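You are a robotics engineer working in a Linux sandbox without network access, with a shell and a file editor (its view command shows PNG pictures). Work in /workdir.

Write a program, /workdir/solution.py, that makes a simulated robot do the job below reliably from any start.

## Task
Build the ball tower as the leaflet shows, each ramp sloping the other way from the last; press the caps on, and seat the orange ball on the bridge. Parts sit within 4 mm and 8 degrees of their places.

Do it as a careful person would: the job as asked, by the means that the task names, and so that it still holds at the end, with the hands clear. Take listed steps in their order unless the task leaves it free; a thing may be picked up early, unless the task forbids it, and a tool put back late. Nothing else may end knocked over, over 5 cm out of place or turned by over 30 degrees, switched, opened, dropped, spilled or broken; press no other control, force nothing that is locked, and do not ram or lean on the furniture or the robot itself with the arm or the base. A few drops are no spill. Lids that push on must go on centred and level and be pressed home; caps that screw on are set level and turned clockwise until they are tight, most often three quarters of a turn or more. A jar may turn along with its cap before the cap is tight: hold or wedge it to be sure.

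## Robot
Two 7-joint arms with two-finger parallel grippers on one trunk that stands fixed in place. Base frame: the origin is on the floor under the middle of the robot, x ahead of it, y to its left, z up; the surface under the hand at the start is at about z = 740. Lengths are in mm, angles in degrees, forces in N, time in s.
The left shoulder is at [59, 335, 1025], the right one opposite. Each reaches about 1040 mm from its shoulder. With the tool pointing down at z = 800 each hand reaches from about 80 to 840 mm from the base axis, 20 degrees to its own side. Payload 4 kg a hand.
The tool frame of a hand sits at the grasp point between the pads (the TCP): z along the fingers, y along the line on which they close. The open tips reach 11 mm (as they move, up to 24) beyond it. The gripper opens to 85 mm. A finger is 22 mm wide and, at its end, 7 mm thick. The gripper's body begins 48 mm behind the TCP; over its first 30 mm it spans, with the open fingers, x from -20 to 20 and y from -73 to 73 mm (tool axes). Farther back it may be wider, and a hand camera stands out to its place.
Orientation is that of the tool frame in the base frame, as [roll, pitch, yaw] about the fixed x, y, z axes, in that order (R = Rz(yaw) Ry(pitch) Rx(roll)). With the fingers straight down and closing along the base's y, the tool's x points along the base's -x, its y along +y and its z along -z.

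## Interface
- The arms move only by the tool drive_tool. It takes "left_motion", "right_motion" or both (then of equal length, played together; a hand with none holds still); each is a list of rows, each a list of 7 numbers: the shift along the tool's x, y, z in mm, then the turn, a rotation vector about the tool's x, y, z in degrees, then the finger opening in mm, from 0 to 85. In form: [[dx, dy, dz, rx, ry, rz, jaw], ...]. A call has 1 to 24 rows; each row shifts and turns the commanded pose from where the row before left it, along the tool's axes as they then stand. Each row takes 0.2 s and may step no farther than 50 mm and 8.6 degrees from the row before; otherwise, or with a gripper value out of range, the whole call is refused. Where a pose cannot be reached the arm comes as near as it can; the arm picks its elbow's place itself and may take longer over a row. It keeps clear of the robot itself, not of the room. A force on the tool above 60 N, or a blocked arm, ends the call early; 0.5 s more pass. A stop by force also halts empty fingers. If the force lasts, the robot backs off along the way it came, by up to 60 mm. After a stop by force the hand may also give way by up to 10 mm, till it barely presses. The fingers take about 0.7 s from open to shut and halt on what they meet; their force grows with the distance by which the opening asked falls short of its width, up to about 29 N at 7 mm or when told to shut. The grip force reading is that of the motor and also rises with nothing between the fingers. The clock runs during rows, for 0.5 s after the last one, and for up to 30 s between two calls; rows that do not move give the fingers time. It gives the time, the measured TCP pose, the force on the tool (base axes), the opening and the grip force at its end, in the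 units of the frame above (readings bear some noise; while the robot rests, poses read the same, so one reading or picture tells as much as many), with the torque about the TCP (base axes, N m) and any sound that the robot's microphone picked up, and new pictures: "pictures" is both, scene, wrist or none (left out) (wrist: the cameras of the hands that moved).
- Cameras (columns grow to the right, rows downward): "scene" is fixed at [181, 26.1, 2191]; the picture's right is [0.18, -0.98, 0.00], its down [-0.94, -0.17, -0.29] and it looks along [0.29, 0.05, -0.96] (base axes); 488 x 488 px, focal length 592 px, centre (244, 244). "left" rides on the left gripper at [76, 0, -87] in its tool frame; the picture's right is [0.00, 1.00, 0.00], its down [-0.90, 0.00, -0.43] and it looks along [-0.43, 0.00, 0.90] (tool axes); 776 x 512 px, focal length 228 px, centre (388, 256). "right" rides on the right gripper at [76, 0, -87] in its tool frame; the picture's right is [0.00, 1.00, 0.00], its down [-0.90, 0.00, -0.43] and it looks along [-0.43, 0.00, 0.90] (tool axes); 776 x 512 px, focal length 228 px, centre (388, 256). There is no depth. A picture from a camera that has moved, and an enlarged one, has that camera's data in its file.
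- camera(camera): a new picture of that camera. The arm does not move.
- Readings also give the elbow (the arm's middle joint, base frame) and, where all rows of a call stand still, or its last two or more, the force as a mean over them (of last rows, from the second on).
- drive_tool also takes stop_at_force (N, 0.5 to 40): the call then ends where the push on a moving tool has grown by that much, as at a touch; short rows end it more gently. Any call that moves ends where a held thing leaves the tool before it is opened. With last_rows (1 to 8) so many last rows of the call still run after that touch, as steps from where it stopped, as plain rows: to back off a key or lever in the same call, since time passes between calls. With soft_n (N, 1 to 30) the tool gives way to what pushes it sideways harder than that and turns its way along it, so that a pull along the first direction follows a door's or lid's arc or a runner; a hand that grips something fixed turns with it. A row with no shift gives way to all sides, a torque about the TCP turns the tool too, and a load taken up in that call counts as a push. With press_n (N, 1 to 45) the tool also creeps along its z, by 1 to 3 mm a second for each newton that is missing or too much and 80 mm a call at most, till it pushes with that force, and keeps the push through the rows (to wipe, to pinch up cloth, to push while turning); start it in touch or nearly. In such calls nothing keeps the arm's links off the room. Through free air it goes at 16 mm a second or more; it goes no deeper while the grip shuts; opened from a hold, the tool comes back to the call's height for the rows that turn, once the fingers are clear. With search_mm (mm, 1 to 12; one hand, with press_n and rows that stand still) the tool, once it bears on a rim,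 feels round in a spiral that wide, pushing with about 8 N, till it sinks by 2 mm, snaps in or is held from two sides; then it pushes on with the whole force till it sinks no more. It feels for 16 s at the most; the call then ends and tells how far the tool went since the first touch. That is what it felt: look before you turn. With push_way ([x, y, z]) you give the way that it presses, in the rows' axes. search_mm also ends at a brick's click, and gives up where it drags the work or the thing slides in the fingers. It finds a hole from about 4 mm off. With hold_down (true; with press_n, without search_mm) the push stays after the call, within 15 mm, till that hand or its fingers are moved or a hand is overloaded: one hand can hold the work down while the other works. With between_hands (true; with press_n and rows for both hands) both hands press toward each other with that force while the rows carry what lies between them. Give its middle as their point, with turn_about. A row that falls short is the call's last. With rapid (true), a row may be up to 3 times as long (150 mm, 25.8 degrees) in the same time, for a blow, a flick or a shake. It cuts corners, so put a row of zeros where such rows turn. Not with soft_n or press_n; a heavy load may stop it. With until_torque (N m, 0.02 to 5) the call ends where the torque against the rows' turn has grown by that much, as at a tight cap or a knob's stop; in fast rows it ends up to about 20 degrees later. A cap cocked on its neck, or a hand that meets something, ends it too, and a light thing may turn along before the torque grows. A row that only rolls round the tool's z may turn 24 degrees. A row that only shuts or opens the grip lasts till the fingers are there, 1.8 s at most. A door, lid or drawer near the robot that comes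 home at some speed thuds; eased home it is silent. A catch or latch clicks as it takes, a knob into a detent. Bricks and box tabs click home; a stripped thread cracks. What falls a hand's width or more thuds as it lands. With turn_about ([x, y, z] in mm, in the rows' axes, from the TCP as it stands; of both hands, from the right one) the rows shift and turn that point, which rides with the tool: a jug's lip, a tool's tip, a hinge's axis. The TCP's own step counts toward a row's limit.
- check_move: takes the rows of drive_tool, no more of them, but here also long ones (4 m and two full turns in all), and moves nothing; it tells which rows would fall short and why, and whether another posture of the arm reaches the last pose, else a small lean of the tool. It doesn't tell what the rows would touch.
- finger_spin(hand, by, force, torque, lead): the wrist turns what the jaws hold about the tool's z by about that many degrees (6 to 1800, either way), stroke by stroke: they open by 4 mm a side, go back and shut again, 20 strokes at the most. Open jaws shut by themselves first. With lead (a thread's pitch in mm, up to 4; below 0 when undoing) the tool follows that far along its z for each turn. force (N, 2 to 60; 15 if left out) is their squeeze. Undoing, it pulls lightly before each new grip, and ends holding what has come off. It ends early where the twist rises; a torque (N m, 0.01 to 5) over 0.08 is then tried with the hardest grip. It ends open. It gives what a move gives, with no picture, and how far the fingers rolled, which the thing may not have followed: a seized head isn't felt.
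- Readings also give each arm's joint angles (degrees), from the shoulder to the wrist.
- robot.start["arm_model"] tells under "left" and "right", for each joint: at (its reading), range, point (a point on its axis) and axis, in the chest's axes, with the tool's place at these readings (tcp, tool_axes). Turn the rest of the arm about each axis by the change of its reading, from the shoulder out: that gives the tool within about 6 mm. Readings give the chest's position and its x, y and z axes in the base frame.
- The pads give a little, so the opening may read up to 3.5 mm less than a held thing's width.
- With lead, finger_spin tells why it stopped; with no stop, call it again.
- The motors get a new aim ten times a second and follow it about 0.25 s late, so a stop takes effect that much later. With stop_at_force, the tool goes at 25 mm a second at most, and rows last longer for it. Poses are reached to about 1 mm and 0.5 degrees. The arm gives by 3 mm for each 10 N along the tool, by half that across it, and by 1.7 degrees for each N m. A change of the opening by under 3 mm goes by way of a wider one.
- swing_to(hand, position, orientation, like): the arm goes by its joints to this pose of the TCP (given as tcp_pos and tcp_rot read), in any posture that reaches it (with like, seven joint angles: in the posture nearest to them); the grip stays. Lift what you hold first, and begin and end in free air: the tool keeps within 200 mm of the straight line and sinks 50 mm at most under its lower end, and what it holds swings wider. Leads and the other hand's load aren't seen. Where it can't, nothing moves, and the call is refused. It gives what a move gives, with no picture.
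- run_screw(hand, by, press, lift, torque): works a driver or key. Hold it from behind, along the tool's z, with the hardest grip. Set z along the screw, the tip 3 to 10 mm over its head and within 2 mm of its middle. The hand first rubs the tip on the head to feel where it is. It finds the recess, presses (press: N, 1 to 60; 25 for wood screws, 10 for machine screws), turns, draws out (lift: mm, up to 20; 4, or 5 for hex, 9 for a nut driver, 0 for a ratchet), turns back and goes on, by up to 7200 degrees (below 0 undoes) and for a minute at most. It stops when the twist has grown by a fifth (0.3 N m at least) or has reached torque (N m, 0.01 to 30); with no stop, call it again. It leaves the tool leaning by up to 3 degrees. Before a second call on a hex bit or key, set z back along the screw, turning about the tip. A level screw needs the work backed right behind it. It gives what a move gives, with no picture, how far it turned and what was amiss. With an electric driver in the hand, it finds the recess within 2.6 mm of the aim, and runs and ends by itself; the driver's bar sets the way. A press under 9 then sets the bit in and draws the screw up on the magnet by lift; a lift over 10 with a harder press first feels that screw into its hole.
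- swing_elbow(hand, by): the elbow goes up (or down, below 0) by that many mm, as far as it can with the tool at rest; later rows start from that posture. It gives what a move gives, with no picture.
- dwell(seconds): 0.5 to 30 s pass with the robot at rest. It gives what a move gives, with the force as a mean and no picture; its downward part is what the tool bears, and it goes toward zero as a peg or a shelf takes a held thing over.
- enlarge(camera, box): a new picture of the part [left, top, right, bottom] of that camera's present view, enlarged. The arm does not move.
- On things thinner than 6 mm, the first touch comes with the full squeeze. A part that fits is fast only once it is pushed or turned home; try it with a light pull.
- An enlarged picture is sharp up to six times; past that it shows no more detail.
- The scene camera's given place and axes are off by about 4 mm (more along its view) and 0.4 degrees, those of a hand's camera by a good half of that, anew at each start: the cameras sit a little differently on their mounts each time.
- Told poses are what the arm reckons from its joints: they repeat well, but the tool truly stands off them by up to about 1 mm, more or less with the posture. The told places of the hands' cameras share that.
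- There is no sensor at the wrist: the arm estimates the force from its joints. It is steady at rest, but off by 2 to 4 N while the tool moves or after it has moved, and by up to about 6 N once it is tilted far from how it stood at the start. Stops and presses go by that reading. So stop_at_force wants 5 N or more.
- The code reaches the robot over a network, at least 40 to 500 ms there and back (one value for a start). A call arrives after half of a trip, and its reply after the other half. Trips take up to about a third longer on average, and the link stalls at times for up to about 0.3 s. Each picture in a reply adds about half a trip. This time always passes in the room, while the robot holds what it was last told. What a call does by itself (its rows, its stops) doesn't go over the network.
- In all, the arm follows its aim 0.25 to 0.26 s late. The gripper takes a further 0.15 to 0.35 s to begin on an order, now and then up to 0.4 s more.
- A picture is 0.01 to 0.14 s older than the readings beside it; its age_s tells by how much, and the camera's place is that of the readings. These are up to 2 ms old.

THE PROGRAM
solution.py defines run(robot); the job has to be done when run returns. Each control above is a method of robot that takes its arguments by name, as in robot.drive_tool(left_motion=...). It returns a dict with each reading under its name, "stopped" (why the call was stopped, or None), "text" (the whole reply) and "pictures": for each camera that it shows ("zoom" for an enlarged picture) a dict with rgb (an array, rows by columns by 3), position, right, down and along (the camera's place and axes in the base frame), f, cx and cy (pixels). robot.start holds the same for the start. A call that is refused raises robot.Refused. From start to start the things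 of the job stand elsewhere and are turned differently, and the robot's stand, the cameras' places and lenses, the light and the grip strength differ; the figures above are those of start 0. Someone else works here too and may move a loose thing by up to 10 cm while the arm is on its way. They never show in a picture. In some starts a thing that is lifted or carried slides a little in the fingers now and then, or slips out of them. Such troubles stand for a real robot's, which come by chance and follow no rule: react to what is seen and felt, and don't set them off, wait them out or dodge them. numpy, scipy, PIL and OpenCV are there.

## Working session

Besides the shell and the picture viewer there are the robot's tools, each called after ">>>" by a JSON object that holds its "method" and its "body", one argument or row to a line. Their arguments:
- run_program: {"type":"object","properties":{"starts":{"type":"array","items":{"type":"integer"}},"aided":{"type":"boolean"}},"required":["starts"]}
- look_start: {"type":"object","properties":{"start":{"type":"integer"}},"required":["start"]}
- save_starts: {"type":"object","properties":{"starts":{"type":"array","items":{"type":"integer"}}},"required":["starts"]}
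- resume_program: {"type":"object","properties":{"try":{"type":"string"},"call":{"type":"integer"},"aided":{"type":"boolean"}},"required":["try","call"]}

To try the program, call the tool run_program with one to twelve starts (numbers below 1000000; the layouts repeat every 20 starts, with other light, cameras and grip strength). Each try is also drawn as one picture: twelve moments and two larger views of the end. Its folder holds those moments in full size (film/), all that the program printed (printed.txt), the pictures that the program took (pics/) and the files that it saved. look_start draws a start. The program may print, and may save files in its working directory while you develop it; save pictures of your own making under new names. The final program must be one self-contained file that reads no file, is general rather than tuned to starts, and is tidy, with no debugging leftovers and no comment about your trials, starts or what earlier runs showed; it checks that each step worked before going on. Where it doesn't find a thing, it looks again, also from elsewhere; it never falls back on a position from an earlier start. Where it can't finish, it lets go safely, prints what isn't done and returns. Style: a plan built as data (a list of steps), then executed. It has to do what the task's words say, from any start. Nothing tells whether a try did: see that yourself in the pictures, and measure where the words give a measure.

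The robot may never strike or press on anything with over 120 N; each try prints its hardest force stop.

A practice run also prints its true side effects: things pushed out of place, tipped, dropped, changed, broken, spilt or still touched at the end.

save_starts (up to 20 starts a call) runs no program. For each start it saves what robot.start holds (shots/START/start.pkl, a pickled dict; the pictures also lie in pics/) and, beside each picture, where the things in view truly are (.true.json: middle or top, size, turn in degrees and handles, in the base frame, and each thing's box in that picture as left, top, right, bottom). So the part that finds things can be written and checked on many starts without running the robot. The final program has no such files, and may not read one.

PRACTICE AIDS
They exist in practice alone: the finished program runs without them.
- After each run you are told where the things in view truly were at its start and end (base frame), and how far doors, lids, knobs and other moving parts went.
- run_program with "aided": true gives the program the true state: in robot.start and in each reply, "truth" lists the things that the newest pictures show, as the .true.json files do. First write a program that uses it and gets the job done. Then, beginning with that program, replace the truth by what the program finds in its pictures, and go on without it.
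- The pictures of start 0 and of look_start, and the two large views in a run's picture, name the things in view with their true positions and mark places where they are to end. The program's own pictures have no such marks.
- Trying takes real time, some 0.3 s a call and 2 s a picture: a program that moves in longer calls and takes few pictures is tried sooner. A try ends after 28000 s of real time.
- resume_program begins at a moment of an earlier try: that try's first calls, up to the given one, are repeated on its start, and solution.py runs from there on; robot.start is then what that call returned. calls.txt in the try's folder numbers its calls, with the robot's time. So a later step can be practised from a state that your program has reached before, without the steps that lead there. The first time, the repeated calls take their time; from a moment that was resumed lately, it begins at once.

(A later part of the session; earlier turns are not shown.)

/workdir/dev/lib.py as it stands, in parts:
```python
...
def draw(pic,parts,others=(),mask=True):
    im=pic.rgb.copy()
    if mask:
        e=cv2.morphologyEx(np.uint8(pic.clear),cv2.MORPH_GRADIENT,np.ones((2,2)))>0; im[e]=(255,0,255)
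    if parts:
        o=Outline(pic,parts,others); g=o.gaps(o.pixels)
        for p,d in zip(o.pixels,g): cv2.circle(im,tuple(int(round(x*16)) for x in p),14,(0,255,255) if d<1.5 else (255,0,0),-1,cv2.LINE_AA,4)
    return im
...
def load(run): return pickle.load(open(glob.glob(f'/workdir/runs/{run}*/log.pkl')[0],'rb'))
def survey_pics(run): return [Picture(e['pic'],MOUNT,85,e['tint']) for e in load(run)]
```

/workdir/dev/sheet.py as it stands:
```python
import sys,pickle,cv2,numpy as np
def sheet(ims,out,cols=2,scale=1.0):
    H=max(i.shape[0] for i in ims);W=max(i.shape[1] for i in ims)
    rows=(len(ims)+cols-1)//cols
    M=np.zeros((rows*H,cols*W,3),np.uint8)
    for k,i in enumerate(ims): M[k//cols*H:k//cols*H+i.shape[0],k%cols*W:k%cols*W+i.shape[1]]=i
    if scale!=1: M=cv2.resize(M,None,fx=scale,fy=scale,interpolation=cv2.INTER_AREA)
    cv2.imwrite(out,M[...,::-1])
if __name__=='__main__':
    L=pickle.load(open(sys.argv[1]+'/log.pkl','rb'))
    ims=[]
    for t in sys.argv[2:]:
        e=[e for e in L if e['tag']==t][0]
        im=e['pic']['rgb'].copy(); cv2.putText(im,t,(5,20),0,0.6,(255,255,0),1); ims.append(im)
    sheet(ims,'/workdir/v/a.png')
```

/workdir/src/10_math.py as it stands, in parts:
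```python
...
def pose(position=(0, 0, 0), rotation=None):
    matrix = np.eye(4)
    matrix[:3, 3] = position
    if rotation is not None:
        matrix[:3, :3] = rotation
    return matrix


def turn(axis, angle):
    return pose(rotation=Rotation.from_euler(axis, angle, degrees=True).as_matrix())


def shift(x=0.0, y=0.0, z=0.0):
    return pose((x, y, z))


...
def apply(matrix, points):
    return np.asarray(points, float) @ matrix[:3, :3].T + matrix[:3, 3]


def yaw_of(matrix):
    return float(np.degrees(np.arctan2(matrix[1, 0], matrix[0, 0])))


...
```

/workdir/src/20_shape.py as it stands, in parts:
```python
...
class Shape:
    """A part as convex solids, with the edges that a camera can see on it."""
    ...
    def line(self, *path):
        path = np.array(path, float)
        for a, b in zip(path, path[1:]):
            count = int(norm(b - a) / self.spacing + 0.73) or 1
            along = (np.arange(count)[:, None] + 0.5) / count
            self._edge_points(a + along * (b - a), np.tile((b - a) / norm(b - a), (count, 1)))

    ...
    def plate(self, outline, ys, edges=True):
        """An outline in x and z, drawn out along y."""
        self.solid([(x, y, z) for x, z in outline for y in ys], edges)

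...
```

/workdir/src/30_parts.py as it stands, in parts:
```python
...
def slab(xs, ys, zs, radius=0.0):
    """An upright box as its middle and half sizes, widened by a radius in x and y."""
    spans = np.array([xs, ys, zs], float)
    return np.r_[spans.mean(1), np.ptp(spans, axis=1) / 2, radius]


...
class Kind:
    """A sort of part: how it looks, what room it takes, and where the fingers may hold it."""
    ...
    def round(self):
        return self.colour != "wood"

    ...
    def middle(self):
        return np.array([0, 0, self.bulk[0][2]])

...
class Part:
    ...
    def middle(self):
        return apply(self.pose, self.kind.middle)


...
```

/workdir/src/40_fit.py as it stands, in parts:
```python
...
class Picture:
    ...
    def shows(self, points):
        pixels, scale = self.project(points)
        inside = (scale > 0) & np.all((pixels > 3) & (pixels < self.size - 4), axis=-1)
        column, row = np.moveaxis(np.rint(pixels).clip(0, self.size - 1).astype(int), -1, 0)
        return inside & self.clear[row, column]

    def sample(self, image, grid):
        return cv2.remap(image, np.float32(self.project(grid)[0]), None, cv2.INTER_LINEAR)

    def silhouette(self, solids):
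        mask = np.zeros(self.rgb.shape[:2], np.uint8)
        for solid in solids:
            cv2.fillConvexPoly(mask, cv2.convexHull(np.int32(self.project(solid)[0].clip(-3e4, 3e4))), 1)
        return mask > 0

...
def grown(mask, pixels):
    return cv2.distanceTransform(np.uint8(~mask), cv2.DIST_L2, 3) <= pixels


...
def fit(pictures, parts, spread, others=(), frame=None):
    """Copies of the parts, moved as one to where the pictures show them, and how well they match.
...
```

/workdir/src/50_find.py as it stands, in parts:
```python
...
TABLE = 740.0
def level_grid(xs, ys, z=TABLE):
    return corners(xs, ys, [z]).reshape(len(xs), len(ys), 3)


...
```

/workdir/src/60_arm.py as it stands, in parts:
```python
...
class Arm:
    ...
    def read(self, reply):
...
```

```bash
cd /workdir; cat src/60_arm.py src/70_plan.py dev/collect.py dev/lib.py
```

```text
# ---------------------------------------------------------------- arms

JOINT_MARGINS = (4, 6, 4, 10, 4, 4, 3)
UPPER_ARM, FOREARM = 420.8, 314.4


class Trouble(Exception):
    """Something went otherwise than planned; the step looks again and starts over."""


def aimed(position, yaw, tilt=0.0):
    """A tool pose with the fingers down, the camera toward yaw, and the tips swung that way by tilt."""
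    return upright(*position, yaw) @ turn("x", 180) @ turn("y", tilt)


def bearing_of(tool):
    """The tool's yaw, pitch and roll, all zero with the fingers down and the camera ahead."""
    return Rotation.from_matrix(tool[:3, :3] * (1, -1, -1)).as_euler("ZYX", degrees=True)


def between(a, b, stride=45.0, long_way=False):
    """The poses that lead from a to b, one row apart; long_way turns the other way round."""
    first = bearing_of(a)
    change = wrap(bearing_of(b) - first)
    if long_way:
        change[0] -= np.copysign(360, change[0])
    way = b[:3, 3] - a[:3, 3]
    count = int(max(norm(way) / stride, np.abs(change).sum() / 8.0)) + 1
    shares = np.arange(1, count + 1)[:, None] / count
    rotations = Rotation.from_euler("ZYX", first + shares * change, degrees=True).as_matrix() * (1, -1, -1)
    return [pose(position, rotation) for position, rotation in zip(a[:3, 3] + shares * way, rotations)]


class Arm:
    """One arm: its kinematics, its readings, and the pose that it was last told."""

    def __init__(self, robot, hand):
        self.robot, self.hand = robot, hand
        self.side = 1 if hand == "left" else -1
        model = robot.start["arm_model"][hand]
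        chest = pose(robot.start["chest position"], np.transpose(robot.start["chest axes"]))
        self.rest = np.array(model["at"])
        self.limits = np.array(model["range"]) + np.outer(JOINT_MARGINS, (1, -1))
        self.pivots = apply(chest, model["point"])
        self.axes = np.array(model["axis"]) @ chest[:3, :3].T
        self.rest_tool = chest @ pose(model["tcp"], np.transpose(model["tool_axes"]))
        self.shoulder = self.pivots[1]
        self.read(robot.start)
        self.aim = self.tool.copy()
        self.jaw = 85.0
        self.mount = MOUNT
        self.table_tint = table_tint(Picture(robot.start["pictures"][hand], MOUNT, self.width))
        self.first_picture = Picture(robot.start["pictures"][hand], MOUNT, self.width, self.table_tint)

    def read(self, reply):
        def value(name):
            return np.array(reply[f"{self.hand}_{name}"], float)

        self.tool = pose(value("tcp_pos"), Rotation.from_euler("xyz", value("tcp_rot"), degrees=True).as_matrix())
        self.joints = value("joint angles")
        self.force = value("contact_force")
        self.width = float(value("grip_width"))

    def chain(self, joints):
        """The tool's pose and the joints' pivots and axes at these joint angles."""
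        turns = Rotation.from_rotvec(self.axes * (joints - self.rest)[:, None], degrees=True).as_matrix()
        rotation, offset = np.eye(3), np.zeros(3)
        pivots, axes = np.empty((7, 3)), np.empty((7, 3))
        for i in range(7):
            pivots[i] = rotation @ self.pivots[i] + offset
            axes[i] = rotation @ self.axes[i]
            rotation = rotation @ turns[i]
            offset = pivots[i] - rotation @ self.pivots[i]
        return pose(offset, rotation) @ self.rest_tool, pivots, axes

    def links(self, joints):
        """Shoulder, elbow and wrist at these joint angles."""
        return self.chain(joints)[1][1::2]

    def elbow_up(self, tool):
        """Shoulder, elbow and wrist for a tool pose with the elbow at its highest, or None out of easy reach."""
        wrist = apply(tool, WRIST)
        span = norm(wrist - self.shoulder)
        if not 310 < span < 716 or wrist[0] < 200:
            return None
        way = (wrist - self.shoulder) / span
        lift = UP - way[2] * way
        along = (span ** 2 + UPPER_ARM ** 2 - FOREARM ** 2) / (2 * span)
        return np.array([self.shoulder, self.shoulder + along * way
                         + np.sqrt(UPPER_ARM ** 2 - along ** 2) * lift / norm(lift), wrist])

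    def postures(self, joints, path):
        """The joint angles and the shoulder, elbow and wrist along a path, or None if it is out of reach."""
        result = []
        tool, pivots, axes = self.chain(joints)
        for goal in path:
            for _ in range(5):
                error = np.r_[(goal[:3, 3] - tool[:3, 3]) / 300,
                              Rotation.from_matrix(goal[:3, :3] @ tool[:3, :3].T).as_rotvec()]
                if norm(error) < 0.006:
                    break
                jacobian = np.vstack([np.cross(axes, tool[:3, 3] - pivots).T / 300, axes.T])
                joints = joints + np.degrees(
                    jacobian.T @ np.linalg.solve(jacobian @ jacobian.T + 1e-3 * np.eye(6), error))
                tool, pivots, axes = self.chain(joints)
            else:
                return None
            if np.any(joints < self.limits[:, 0]) or np.any(joints > self.limits[:, 1]):
                return None
            result.append((joints, pivots[1::2]))
        return result

    def drive(self, path, **options):
        """Follows a path and tells why it stopped early, if it did."""
        for first in range(0, len(path), 24):
            poses = [self.aim] + path[first:first + 24]
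            rows = [[*map(float, step_of(inverse(a) @ b)), self.jaw] for a, b in zip(poses, poses[1:])]
            reply = self.robot.drive_tool(**{f"{self.hand}_motion": rows}, **options)
            self.read(reply)
            if reply["stopped"] or "out of reach" in reply["text"]:
                fine = [p for a, b in zip(poses, poses[1:]) for p in between(a, b, 0.25)]
                self.aim = min(fine, key=lambda p: norm(step_of(inverse(p) @ self.tool)))
                if norm(step_of(inverse(self.aim) @ self.tool)) > 2.0:
                    self.aim = self.tool.copy()
                return reply["stopped"] or "out of reach"
            self.aim = poses[-1]
        return None

    def move(self, path):
        """Follows a path through free air."""
        stopped = self.drive(path + path[-1:])
        if stopped:
            raise Trouble(f"the {self.hand} arm stopped: {stopped}")
        lag = step_of(inverse(self.aim) @ self.tool)
        self.aim = self.aim @ nudge(lag * (1.0 if norm(lag) > 2.5 else 0.1))

    def go(self, goal, stride=45.0):
        self.move(between(self.aim, goal, stride))

    def feel(self, goal, force, stride=5.0):
        """Goes slowly toward a pose and tells whether something stopped the hand."""
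        return self.drive(between(self.aim, goal, stride), stop_at_force=force) is not None

    def grip(self, jaw):
        self.jaw = float(jaw)
        self.drive([self.aim])
        self.drive([self.aim] * 2)

    def raise_elbow(self):
        highest = self.elbow_up(self.tool)
        sag = 0 if highest is None else highest[1, 2] - self.links(self.joints)[1, 2]
        if sag > 15:
            self.read(self.robot.swing_elbow(hand=self.hand, by=float(sag + 10)))

    def look(self, points=None):
        """A picture enlarged around some points, or of all that lies ahead of the fingers."""
        box = WHOLE_VIEW
        if points is not None:
            local = apply(inverse(self.tool @ self.mount), points)
            pixels = self.first_picture.centre + self.first_picture.focal * local[:, :2] / local[:, 2:].clip(20)
            low, high = pixels.min(0).clip(0, (700, 380)), pixels.max(0).clip(60, (776, 400))
            size = self.first_picture.size * np.max(((high - low) / self.first_picture.size).clip(0.2, 0.8))
            corner = ((low + high - size) / 2).clip(0, self.first_picture.size - size)
            box = np.r_[corner, corner + size]
        reply = self.robot.enlarge(camera=self.hand, box=[int(round(edge)) for edge in box])
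        return Picture(reply["pictures"]["zoom"], self.mount, self.width, self.table_tint)


# ---------------------------------------------------------------- keeping clear

class Obstacles:
    """Things to keep clear of, given as (pose, slab) pairs."""

    def __init__(self, placed):
        self.rotations = np.array([where[:3, :3] for where, _ in placed])
        self.centres = np.array([apply(where, box[:3]) for where, box in placed])
        self.sizes = np.array([box[3:] for _, box in placed])

    def _distances(self, points, which):
        local = np.abs((points - self.centres[which, None]) @ self.rotations[which]) - self.sizes[which, None, :3]
        flat = norm(local[..., :2].clip(0)) + local[..., :2].max(-1).clip(max=0) - self.sizes[which, None, 3]
        return np.hypot(flat.clip(0), local[..., 2].clip(0)) + np.maximum(flat, local[..., 2]).clip(max=0)

    def gaps(self, *groups):
        """The gap from each obstacle to groups of balls, as far as it is under 30 mm."""
        gaps = np.full(len(self.sizes), 30.0)
        for balls in groups:
            middle = balls[:, :3].mean(0)
            reach = (norm(balls[:, :3] - middle) + balls[:, 3]).max()
            near = self._distances(middle, slice(None))[:, 0] < reach + 30
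            gaps[near] = np.minimum(gaps[near], (self._distances(balls[:, :3], near) - balls[:, 3]).min(1))
        return gaps


def placed_balls(where, balls):
    return np.c_[apply(where, balls[:, :3]), balls[:, 3]]


def arm_balls(tool, links):
    """The hand and the arm behind it, as groups of balls."""
    shoulder, elbow, wrist = links
    limbs = np.vstack([np.linspace(shoulder, elbow, 7)[2:], np.linspace(elbow, wrist, 7)[1:]])
    return placed_balls(tool, HAND_BALLS), np.c_[limbs, np.full(len(limbs), 55)]


def robot_balls(tool, links, opening, load=None):
    """Fingers, hand, arm and load (a part whose pose is in the tool's frame), as groups of balls."""
    groups = [placed_balls(tool, finger_skin(round(opening))), *arm_balls(tool, links)]
    if load:
        groups.append(np.c_[apply(tool @ load.pose, load.kind.skin), np.ones(len(load.kind.skin))])
    return groups


class Room:
    """The table with the walls and the furniture around it, and the leaflet on it."""

    def __init__(self, far, right, left):
        self.far, self.right, self.left = far, right, left
        self.middle = (left + right) / 2
        self.leaflet = (pose(), slab((740, 1100), (right, left), (TABLE, TABLE + 330)))

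    def obstacles(self, parts, other_arm=()):
        bounds = [slab((-500, 2000), (-2000, 2000), (0, TABLE)),
                  slab((-500, 2000), (self.left - 12, 2000), (0, 2500)),
                  slab((self.far - 12, 2000), (-2000, 2000), (0, 2500)),
                  slab((620, 2000), (-2000, self.right - 10), (0, TABLE + 280)),
                  slab((-500, 2000), (-2000, self.right), (0, TABLE + 30))]
        bounds += [drum(x, y, (z - radius, z + radius), radius + 25) for x, y, z, radius in other_arm]
        return Obstacles([(pose(), box) for box in bounds] + [self.leaflet]
                         + [(part.pose, box) for part in parts for box in part.kind.bulk])


def pulled_in(arm, tool):
    """The pose, drawn level toward the shoulder as far as the arm's reach asks."""
    way = apply(tool, WRIST) - arm.shoulder
    excess = max(1 - np.sqrt(max(700 ** 2 - way[2] ** 2, 1)) / norm(way[:2]), 0)
    return shift(*-excess * way[:2]) @ tool


def route(arm, start, joints, goal, obstacles, opening, load=None):
    """The lowest clear path between two poses with the joint angles at its end, or None."""
    def at_height(tool, z):
        return pulled_in(arm, shift(z=max(z - tool[2, 3], 0)) @ tool)

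    def drawn_back(tool):
        way = (apply(tool, WRIST) - arm.shoulder)[:2]
        return shift(*way * (min(400 / norm(way), 1) - 1)) @ tool

    def path_through(stops, long_way):
        legs = list(zip([start] + stops, stops + [goal]))
        turning = np.argmax([norm(a[:3, :3] - b[:3, :3]).sum() for a, b in legs])
        return [tool for index, (a, b) in enumerate(legs)
                for tool in between(a, b, long_way=long_way and index == turning) + [b]]

    high = max(start[2, 3], goal[2, 3])
    choices = [[]]
    for z in [high] + list(np.arange(high + 30, 1190, 45)):
        lifted = [at_height(start, z), at_height(goal, z)]
        choices += [lifted, [lifted[0], drawn_back(lifted[0]), drawn_back(lifted[1]), lifted[1]]]
    ends = [obstacles.gaps(*robot_balls(tool, links, opening, load))
            for tool, links in ((start, arm.links(joints)), (goal, [apply(goal, WRIST)] * 3))]
    for stops, long_way in itertools.product(choices, (False, True)):
        path = path_through(stops, long_way)
        postures = arm.postures(joints, path)
        if postures and all(is_clear(tool, links, obstacles, opening, load, (start, goal), ends)
                            for tool, (_, links) in zip(path, postures)):
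            return path, postures[-1][0]
    return None


def is_clear(tool, links, obstacles, opening, load, ends, gaps_at_ends):
    """Whether a pose of a route has room enough; near the route's ends, as much as they have will do."""
    wanted = np.full(len(obstacles.sizes), 18.0)
    for end, gaps in zip(ends, gaps_at_ends):
        wanted = np.minimum(wanted, gaps - 1 + 0.1 * max(norm(tool[:3, 3] - end[:3, 3]) - 60, 0))
    return bool(np.all(obstacles.gaps(*robot_balls(tool, links, opening, load)) >= wanted))


import pickle
def run(robot):
    np.set_printoptions(precision=1,suppress=True,linewidth=200)
    A={h:Arm(robot,h) for h in HANDS}; log=[]
    room=Room(*find_table(A['left'].first_picture,A['right'].first_picture))
    def other(a):
        o=A['left' if a.hand=='right' else 'right']
        return np.vstack(arm_balls(o.tool,o.links(o.joints)))
    def go(a,goal):
        r=route(a,a.aim,a.joints,goal,room.obstacles([],other(a)),a.jaw)
        if r is None: print('no path',a.hand,goal[:3,3],bearing_of(goal)); return False
        try: a.move(r[0])
        except Trouble as e: print(e)
        q=a.joints.copy(); a.raise_elbow(); e=step_of(inverse(goal)@a.tool)
        if abs(a.joints-q).max()>1 or abs(e).max()>2: print(a.hand,goal[:3,3],'q',q,a.joints,'err',e)
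        return True
    def snap(a,tag,box):
        r=robot.enlarge(camera=a.hand,box=list(box))
        log.append(dict(tag=tag,hand=a.hand,pic=r['pictures']['zoom'],truth=r.get('truth'),tool=a.tool.copy(),width=a.width,tint=a.table_tint,table=(room.far,room.right,room.left)))
        return r.get('truth')
    park={'left':aimed((370,min(room.left-125,480),1110),0),'right':aimed((370,-480,1110),0)}
    for h in ('right','left'): go(A[h],park[h])
    for h,a in A.items():
        for y in (350,170,-20):
            if go(a,pulled_in(a,aimed((580,room.middle+a.side*(y+76),1100),-90*a.side))): snap(a,'survey',(150,8,626,322))
        go(a,park[h])
    pickle.dump(log,open('log.pkl','wb'))
import sys,pickle,glob,time
sys.path.insert(0,'/workdir/dev')
from sheet import sheet
for f in sorted(glob.glob('/workdir/src/*.py')): exec(compile(open(f).read(),f,'exec'))
np.set_printoptions(precision=2,suppress=True,linewidth=200)
def draw(pic,parts,others=(),mask=True):
    im=pic.rgb.copy()
    if mask:
        e=cv2.morphologyEx(np.uint8(pic.clear),cv2.MORPH_GRADIENT,np.ones((2,2)))>0; im[e]=(255,0,255)
    if parts:
        o=Outline(pic,parts,others); g=o.gaps(o.pixels)
        for p,d in zip(o.pixels,g): cv2.circle(im,tuple(int(round(x*16)) for x in p),14,(0,255,255) if d<1.5 else (255,0,0),-1,cv2.LINE_AA,4)
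    return im
def label(im,t): cv2.putText(im,t,(5,20),0,0.6,(255,255,0),1,cv2.LINE_AA); return im
def load(run): return pickle.load(open(glob.glob(f'/workdir/runs/{run}*/log.pkl')[0],'rb'))
def survey_pics(run): return [Picture(e['pic'],MOUNT,85,e['tint']) for e in load(run)]
```

```bash
cd /workdir; cat dev/sheet.py dev/zs.py dev/t7.py dev/t8.py; ls runs shots | head -120; python3 -c "
import pickle,glob
l=pickle.load(open(glob.glob('runs/012_start140/log.pkl')[0],'rb'))
for e in l: print(e['tag'],e['hand'],e['pic']['rgb'].shape,e['pic']['f'],len(e['truth']))
for t in l[1]['truth']: print(t)
"
```

```text
import sys,pickle,cv2,numpy as np
def sheet(ims,out,cols=2,scale=1.0):
    H=max(i.shape[0] for i in ims);W=max(i.shape[1] for i in ims)
    rows=(len(ims)+cols-1)//cols
    M=np.zeros((rows*H,cols*W,3),np.uint8)
    for k,i in enumerate(ims): M[k//cols*H:k//cols*H+i.shape[0],k%cols*W:k%cols*W+i.shape[1]]=i
    if scale!=1: M=cv2.resize(M,None,fx=scale,fy=scale,interpolation=cv2.INTER_AREA)
    cv2.imwrite(out,M[...,::-1])
if __name__=='__main__':
    L=pickle.load(open(sys.argv[1]+'/log.pkl','rb'))
    ims=[]
    for t in sys.argv[2:]:
        e=[e for e in L if e['tag']==t][0]
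        im=e['pic']['rgb'].copy(); cv2.putText(im,t,(5,20),0,0.6,(255,255,0),1); ims.append(im)
    sheet(ims,'/workdir/v/a.png')
import sys,glob,cv2
from sheet import sheet
fs=sorted(glob.glob(sys.argv[1]+'/pics/*.png'))
sel=sys.argv[2:]
ims=[]
for k in sel:
    f=[f for f in fs if f.split('/')[-1].startswith('%03d_'%int(k))][0] if k.isdigit() else fs[int(k)]
    im=cv2.imread(f)[...,::-1].copy(); cv2.putText(im,f.split('/')[-1],(5,20),0,0.6,(255,255,0),1); ims.append(im)
sheet(ims,'/workdir/v/a.png',cols=3,scale=.6)
exec(open('/workdir/dev/lib.py').read())
Hs=[];ims=[]
for k in range(140,150):
    P=survey_pics(f'012_start{k}'); H=np.zeros((400,400,3)); N=np.zeros((400,400))
    G=level_grid(np.arange(300,770,1.),np.arange(-380,500,1.),750)
    for p in P:
        s=p.shows(G); t=p.sample(p.tint,G)[s]; c=p.sample(p.rgb,G)[s]
        i=np.int32((t*[130,-130]+[110,160]).clip(0,399)); np.add.at(H,(i[:,1],i[:,0]),c); np.add.at(N,(i[:,1],i[:,0]),1)
    im=np.uint8((H/N.clip(1)[...,None]*1.3).clip(0,255)*(N>1)[...,None]); im[160,::3]=255; im[::3,110]=255
    for v in (-1.5,-1,-.5,.5,1,1.5): im[int(160-130*v)%400,::13]=200; im[::13,int(110+130*v)%400]=200
    Hs.append(im); ims.append(cv2.resize(P[1].rgb,(400,264)))
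sheet([np.vstack([a,b]) for a,b in zip(Hs,ims)],'/workdir/v/a.png',cols=5,scale=.9)
exec(open('/workdir/dev/lib.py').read())
ims=[]
for k in (140,143,146,149):
    L=load(f'012_start{k}'); P=survey_pics(f'012_start{k}'); far,right,left=L[0]['table']
    G=level_grid(np.arange(far,180,-2.),np.arange(left,right,-2.),740)
    S=np.array([p.shows(G) for p in P]); C=np.array([p.sample(p.rgb,G) for p in P])
    ims.append(np.uint8((C*S[...,None]).sum(0)/S.sum(0).clip(1)[...,None]))
# leaflet plane
P=survey_pics('012_start140')
from scipy.optimize import minimize
def plane(v): return upright(v[0],115,740,v[1])@turn('y',v[2])
g=corners([0],np.arange(200,-200,-2.),np.arange(110,5,-2.)).reshape(200,53,3)
def cost(v):
    G=apply(plane(v),g); S=np.array([p.shows(G) for p in P]); C=[p.sample(p.logs[...,1],G) for p in P]; C=np.array([cv2.GaussianBlur(c,(0,0),1)-cv2.GaussianBlur(c,(0,0),6) for c in C])
    m=(C*S).sum(0)/S.sum(0).clip(1); return (((C-m)**2)*S).sum()/((C**2)*S).sum()/max((S.sum(0)-1).clip(0).sum()/S.sum(),1e-3)
best=min(itertools.product(range(770,830,6),range(-10,11,2),(15,20,25,30)),key=cost)
r=minimize(cost,best,method='Nelder-Mead'); print(r.x,r.fun)
G=apply(plane(r.x),corners([0],np.arange(300,-300,-1.),np.arange(380,-20,-1.)).reshape(600,400,3).swapaxes(0,1))
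s=pickle.load(open('/workdir/shots/0/start.pkl','rb'))['pictures']['scene']; sc=Picture(s,MOUNT,85)
S=np.array([p.shows(G) for p in P]); C=np.array([p.sample(p.rgb,G) for p in P])
for im in (np.uint8((C*S[...,None]).sum(0)/S.sum(0).clip(1)[...,None]),sc.sample(sc.rgb,G)):
    im[30::50,::5]=(255,0,0); im[::5,::50]=(255,0,0); ims.append(im)
sheet(ims,'/workdir/v/a.png',cols=2)
runs:
002_start0
003_start0
004_start0
005_start0
006_start0
007_start0
008_start20
008_start23
011_start143
011_start158
012_start140
012_start141
012_start142
012_start143
012_start144
012_start145
012_start146
012_start147
012_start148
012_start149

shots:
0
1
10
100
101
102
103
104
105
106
107
108
109
11
110
111
112
113
114
115
116
117
118
119
12
120
121
122
123
124
125
126
127
128
129
13
130
131
132
133
134
135
136
137
138
139
14
15
16
17
18
19
2
3
4
5
6
7
8
9
survey left (512, 776, 3) 371.4 16
survey left (512, 776, 3) 371.4 16
survey left (512, 776, 3) 371.4 16
survey right (512, 776, 3) 371.4 16
survey right (512, 776, 3) 371.4 16
survey right (512, 776, 3) 371.4 16
{'name': 'tower base', 'centre': [557.0, 115.0, 755.0], 'size': [290.0, 154.0, 30.0], 'yaw': -90.0, 'tilt': 0, 'foot_top_z': [740.0, 770.0]}
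{'name': 'run-out', 'centre': [684.0, 91.0, 754.0], 'size': [122.0, 29.0, 28.0], 'yaw': -98.0, 'tilt': 0, 'foot_top_z': [740.0, 768.0]}
{'name': 'catch pad', 'centre': [418.0, 192.0, 749.0], 'size': [56.0, 56.0, 18.0], 'yaw': -82.0, 'tilt': 0, 'foot_top_z': [740.0, 758.0]}
{'name': 'yellow pillar', 'centre': [435.0, -31.0, 764.0], 'size': [23.0, 23.0, 48.0], 'yaw': -87.0, 'tilt': 0, 'foot_top_z': [740.0, 788.0]}
{'name': 'yellow pillar', 'centre': [730.0, -214.0, 764.0], 'size': [23.0, 23.0, 48.0], 'yaw': 157.0, 'tilt': 0, 'foot_top_z': [740.0, 788.0]}
{'name': 'tower ramp', 'centre': [418.0, 427.0, 759.0], 'size': [260.0, 29.0, 38.0], 'yaw': 56.0, 'tilt': 0, 'foot_top_z': [740.0, 778.0]}
{'name': 'blue pillar', 'centre': [713.0, -360.0, 760.0], 'size': [23.0, 23.0, 40.0], 'yaw': 102.0, 'tilt': 0, 'foot_top_z': [740.0, 780.0]}
{'name': 'red pillar', 'centre': [376.0, 11.0, 753.0], 'size': [23.0, 23.0, 26.0], 'yaw': 123.0, 'tilt': 0, 'foot_top_z': [740.0, 766.0]}
{'name': 'tower ramp', 'centre': [507.0, -184.0, 759.0], 'size': [260.0, 29.0, 38.0], 'yaw': -88.0, 'tilt': 0, 'foot_top_z': [740.0, 778.0]}
{'name': 'blue pillar', 'centre': [664.0, -141.0, 760.0], 'size': [23.0, 23.0, 40.0], 'yaw': 32.0, 'tilt': 0, 'foot_top_z': [740.0, 780.0]}
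{'name': 'red pillar', 'centre': [825.0, -244.0, 753.0], 'size': [23.0, 23.0, 26.0], 'yaw': -25.0, 'tilt': 0, 'foot_top_z': [740.0, 766.0]}
{'name': 'tower ramp', 'centre': [550.0, 455.0, 759.0], 'size': [260.0, 29.0, 38.0], 'yaw': -89.0, 'tilt': 0, 'foot_top_z': [740.0, 778.0]}
{'name': 'blue pillar', 'centre': [755.0, -130.0, 760.0], 'size': [23.0, 23.0, 40.0], 'yaw': 99.0, 'tilt': 0, 'foot_top_z': [740.0, 780.0]}
{'name': 'red pillar', 'centre': [399.0, -156.0, 753.0], 'size': [23.0, 23.0, 26.0], 'yaw': 159.0, 'tilt': 0, 'foot_top_z': [740.0, 766.0]}
{'name': 'tower ramp', 'centre': [588.0, -215.0, 759.0], 'size': [260.0, 29.0, 38.0], 'yaw': -86.0, 'tilt': 0, 'foot_top_z': [740.0, 778.0]}
{'name': 'blue pillar', 'centre': [681.0, -217.0, 760.0], 'size': [23.0, 23.0, 40.0], 'yaw': -69.0, 'tilt': 0, 'foot_top_z': [740.0, 780.0]}
```

View /workdir/start0/pics/000_scene.png

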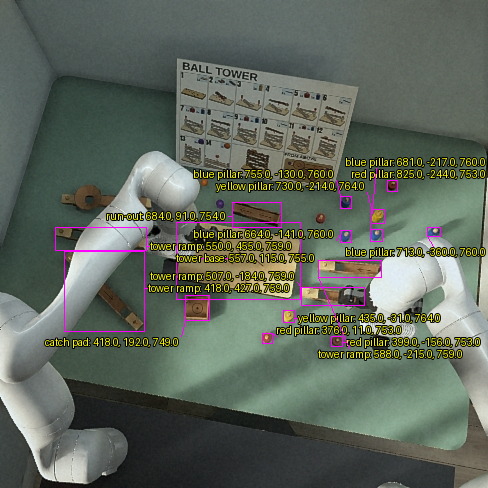

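```bash
cd /workdir; cat > dev/t9.py <<'E'
exec(open('/workdir/dev/lib.py').read())
P=survey_pics('012_start'+sys.argv[1])
sheet([draw(p,[]) for p in P],'/workdir/v/a.png',cols=2,scale=.9)
E
python3 dev/t9.py 141
```

```text
(no output)
```

View /workdir/v/a.png

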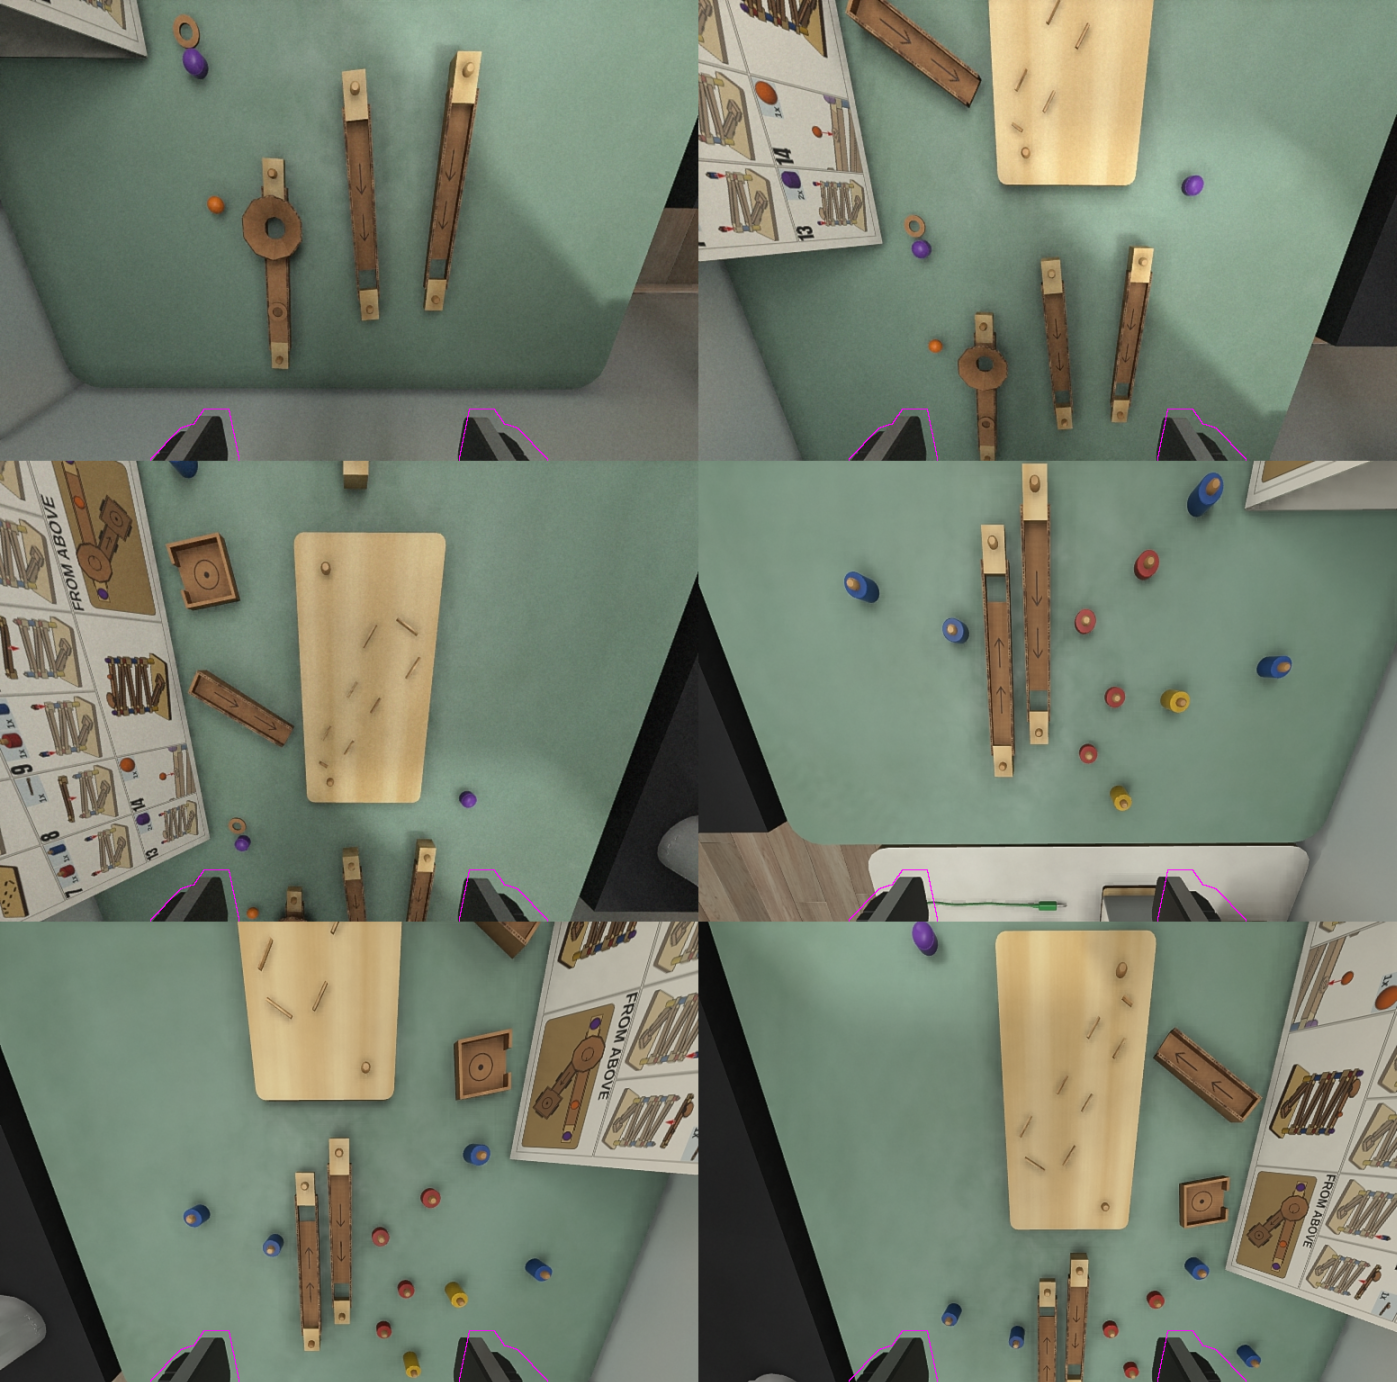

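```bash
cd /workdir; cat >> src/50_find.py <<'E'
CELL = 3.0
COLOURS = {
    "wood": lambda red, blue: (red > 0.13) & (blue < 0.2),
    "paper": lambda red, blue: red > 0.07,
    "blue": lambda red, blue: (red < 0.05) & (blue > 0.22),
    "purple": lambda red, blue: (red > 0.15) & (blue > 0.33),
    "red": lambda red, blue: (red > 0.5) & (red + 2 * blue > 0.45) & (blue < 0.3),
    "yellow": lambda red, blue: (blue < -0.3) & (blue < -1.5 * red),
    "orange": lambda red, blue: (red > 0.52) & (blue < -0.4),
}


def coloured(picture, colour):
    return COLOURS[colour](picture.tint[..., 0], picture.tint[..., 1])


def solids_of(parts):
    return [apply(part.pose, solid) for part in parts for solid in part.kind.shape.solids]


def plan_view(pictures, grid, colour, known):
    """For each cell of a level grid, the share of the pictures that show a colour there."""
    votes = seen = 0
    for picture in pictures:
        unexplained = np.float32(~grown(picture.silhouette(solids_of(known)), 2))
        weight = picture.shows(grid) * picture.sample(unexplained, grid)
        votes, seen = votes + weight * picture.sample(np.float32(coloured(picture, colour)), grid), seen + weight
    return votes / np.maximum(seen, 1)


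def stencil(part):
    """A filter that answers to the part's footprint and against the ground right around it."""
    half = int(part.kind.radius / CELL) + 6
    inside = np.zeros((2 * half + 1,) * 2, np.uint8)
    for solid in solids_of([part]):
        cells = (solid - part.middle)[:, 1::-1] / CELL + half
        cv2.fillConvexPoly(inside, cv2.convexHull(np.int32(np.rint(cells))), 1)
    around = grown(inside > 0, 4) & (inside == 0)
    return np.float32(inside / inside.sum() - 0.7 * around / around.sum())


def guesses(view, grid, kind, stances, count):
    """The places where a plan view looks most like a kind of part, best first."""
    best, choice = np.full(view.shape, -1, np.float32), np.zeros(view.shape, int)
    for index, stance in enumerate(stances):
        score = cv2.filter2D(view, -1, stencil(Part(kind, stance)), borderType=cv2.BORDER_REPLICATE)
        choice[score > best] = index
        best = np.maximum(best, score)
    peaks = np.argwhere((best == ndimage.maximum_filter(best, 9)) & (best > 0.15))
    for cell in sorted(map(tuple, peaks), key=lambda cell: -best[cell])[:count]:
        stance = stances[choice[cell]]
        yield Part(kind, shift(*grid[cell][:2] - Part(kind, stance).middle[:2], TABLE) @ stance), best[cell]
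E
cat > dev/t10.py <<'E'
exec(open('/workdir/dev/lib.py').read())
def leaf(W,H,lean):
    s=Shape(6.0); d,h=H*np.sin(np.radians(lean)),H*np.cos(np.radians(lean))
    s.plate([(0,0),(d,h),(d+40,0)],(-W/2,W/2),edges=False)
    s.line((d,-W/2,h),(0,-W/2,0),(0,W/2,0),(d,W/2,h))
    return Kind('leaflet',s,[slab((0,d),(-W/2,W/2),(0,h))],colour='paper')
K=leaf(420,330,25); ims=[]
for k in range(140,150):
    L=load(f'012_start{k}'); P=survey_pics(f'012_start{k}'); far,right,left=L[0]['table']
    t=time.time()
    G=level_grid(np.arange(220,far-15,CELL),np.arange(right+15,left-15,CELL),TABLE)
    V=plan_view(P,G,'paper',[])
    g=list(guesses(V,G,K,[turn('z',y) for y in range(-20,21,2)],3))
    print(k,[(p.pose[:2,3],round(yaw_of(p.pose)),round(float(s),2)) for p,s in g],(left+right)/2,round(time.time()-t,2))
    f,m=fit(P,[g[0][0]],(10,15,0,0,0,2)); print('   ',f[0].pose[:2,3],yaw_of(f[0].pose),m)
    ims.append(cv2.cvtColor(np.uint8(V[::-1,::-1]*255),cv2.COLOR_GRAY2RGB))
    if k==141: J=[cv2.resize(draw(p,f),None,fx=.55,fy=.55,interpolation=cv2.INTER_AREA) for p in P]
sheet(ims[:6]+J,'/workdir/v/a.png',cols=3)
E
python3 dev/t10.py
```

```text
140 [(array([469.,  63.]), -2, 0.67), (array([463., 171.]), 2, 0.64), (array([787., 114.]), 0, 0.63)] 112.0 0.22
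    [477.    62.82] 0.08239803034659388 0.29954954954954954
141 [(array([466.,  56.]), 2, 0.66), (array([460., 164.]), 4, 0.62), (array([784., 113.]), 0, 0.61)] 112.0 0.2
    [475.9   64.88] -0.18336049071931199 0.31746031746031744
142 [(array([784.,   8.]), 2, 0.62), (array([781.,  56.]), 2, 0.55), (array([418., -67.]), 0, 0.4)] 16.0 0.2
    [788.46   6.26] 1.6119669876907965 0.812987012987013
143 [(array([ 478., -145.]), 2, 0.69), (array([472., -31.]), 2, 0.63), (array([790., -88.]), 0, 0.62)] -86.0 0.2
    [ 479.93 -140.01] 0.0950645228155941 0.3063457330415755
144 [(array([463.,  71.]), -2, 0.66), (array([463., 170.]), 2, 0.65), (array([787., 116.]), 0, 0.62)] 116.0 0.2
    [476.59  67.72] 0.04283131002171161 0.2789115646258503
145 [(array([463.,  66.]), 2, 0.67), (array([466., -39.]), -2, 0.67), (array([787.,   9.]), 0, 0.63)] 14.0 0.2
    [475.73  73.55] 0.1688936453386062 0.36147186147186144
146 [(array([478.,  63.]), 2, 0.66), (array([475., 114.]), 2, 0.64), (array([784., 114.]), 0, 0.64)] 112.0 0.2
    [486.77  60.94] 1.4116128676735353 0.26136363636363635
147 [(array([787.,  10.]), 0, 0.63), (array([406., -62.]), 20, 0.46), (array([379.,  -8.]), 20, 0.42)] 14.0 0.2
    [787.37   8.16] -0.4019940393216197 0.821522309711286
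148 [(array([769.,  -7.]), -2, 0.64), (array([952., -61.]), 0, 0.37), (array([931.,  77.]), 0, 0.37)] 14.0 0.2
    [777.05 -11.64] -1.156992896841571 0.8133333333333334
149 [(array([781.,  30.]), 0, 0.64), (array([ 442., -114.]), -2, 0.43), (array([820., -60.]), 18, 0.43)] 64.0 0.21
    [787.12  31.09] 0.15237180782120127 0.8021680216802168
```

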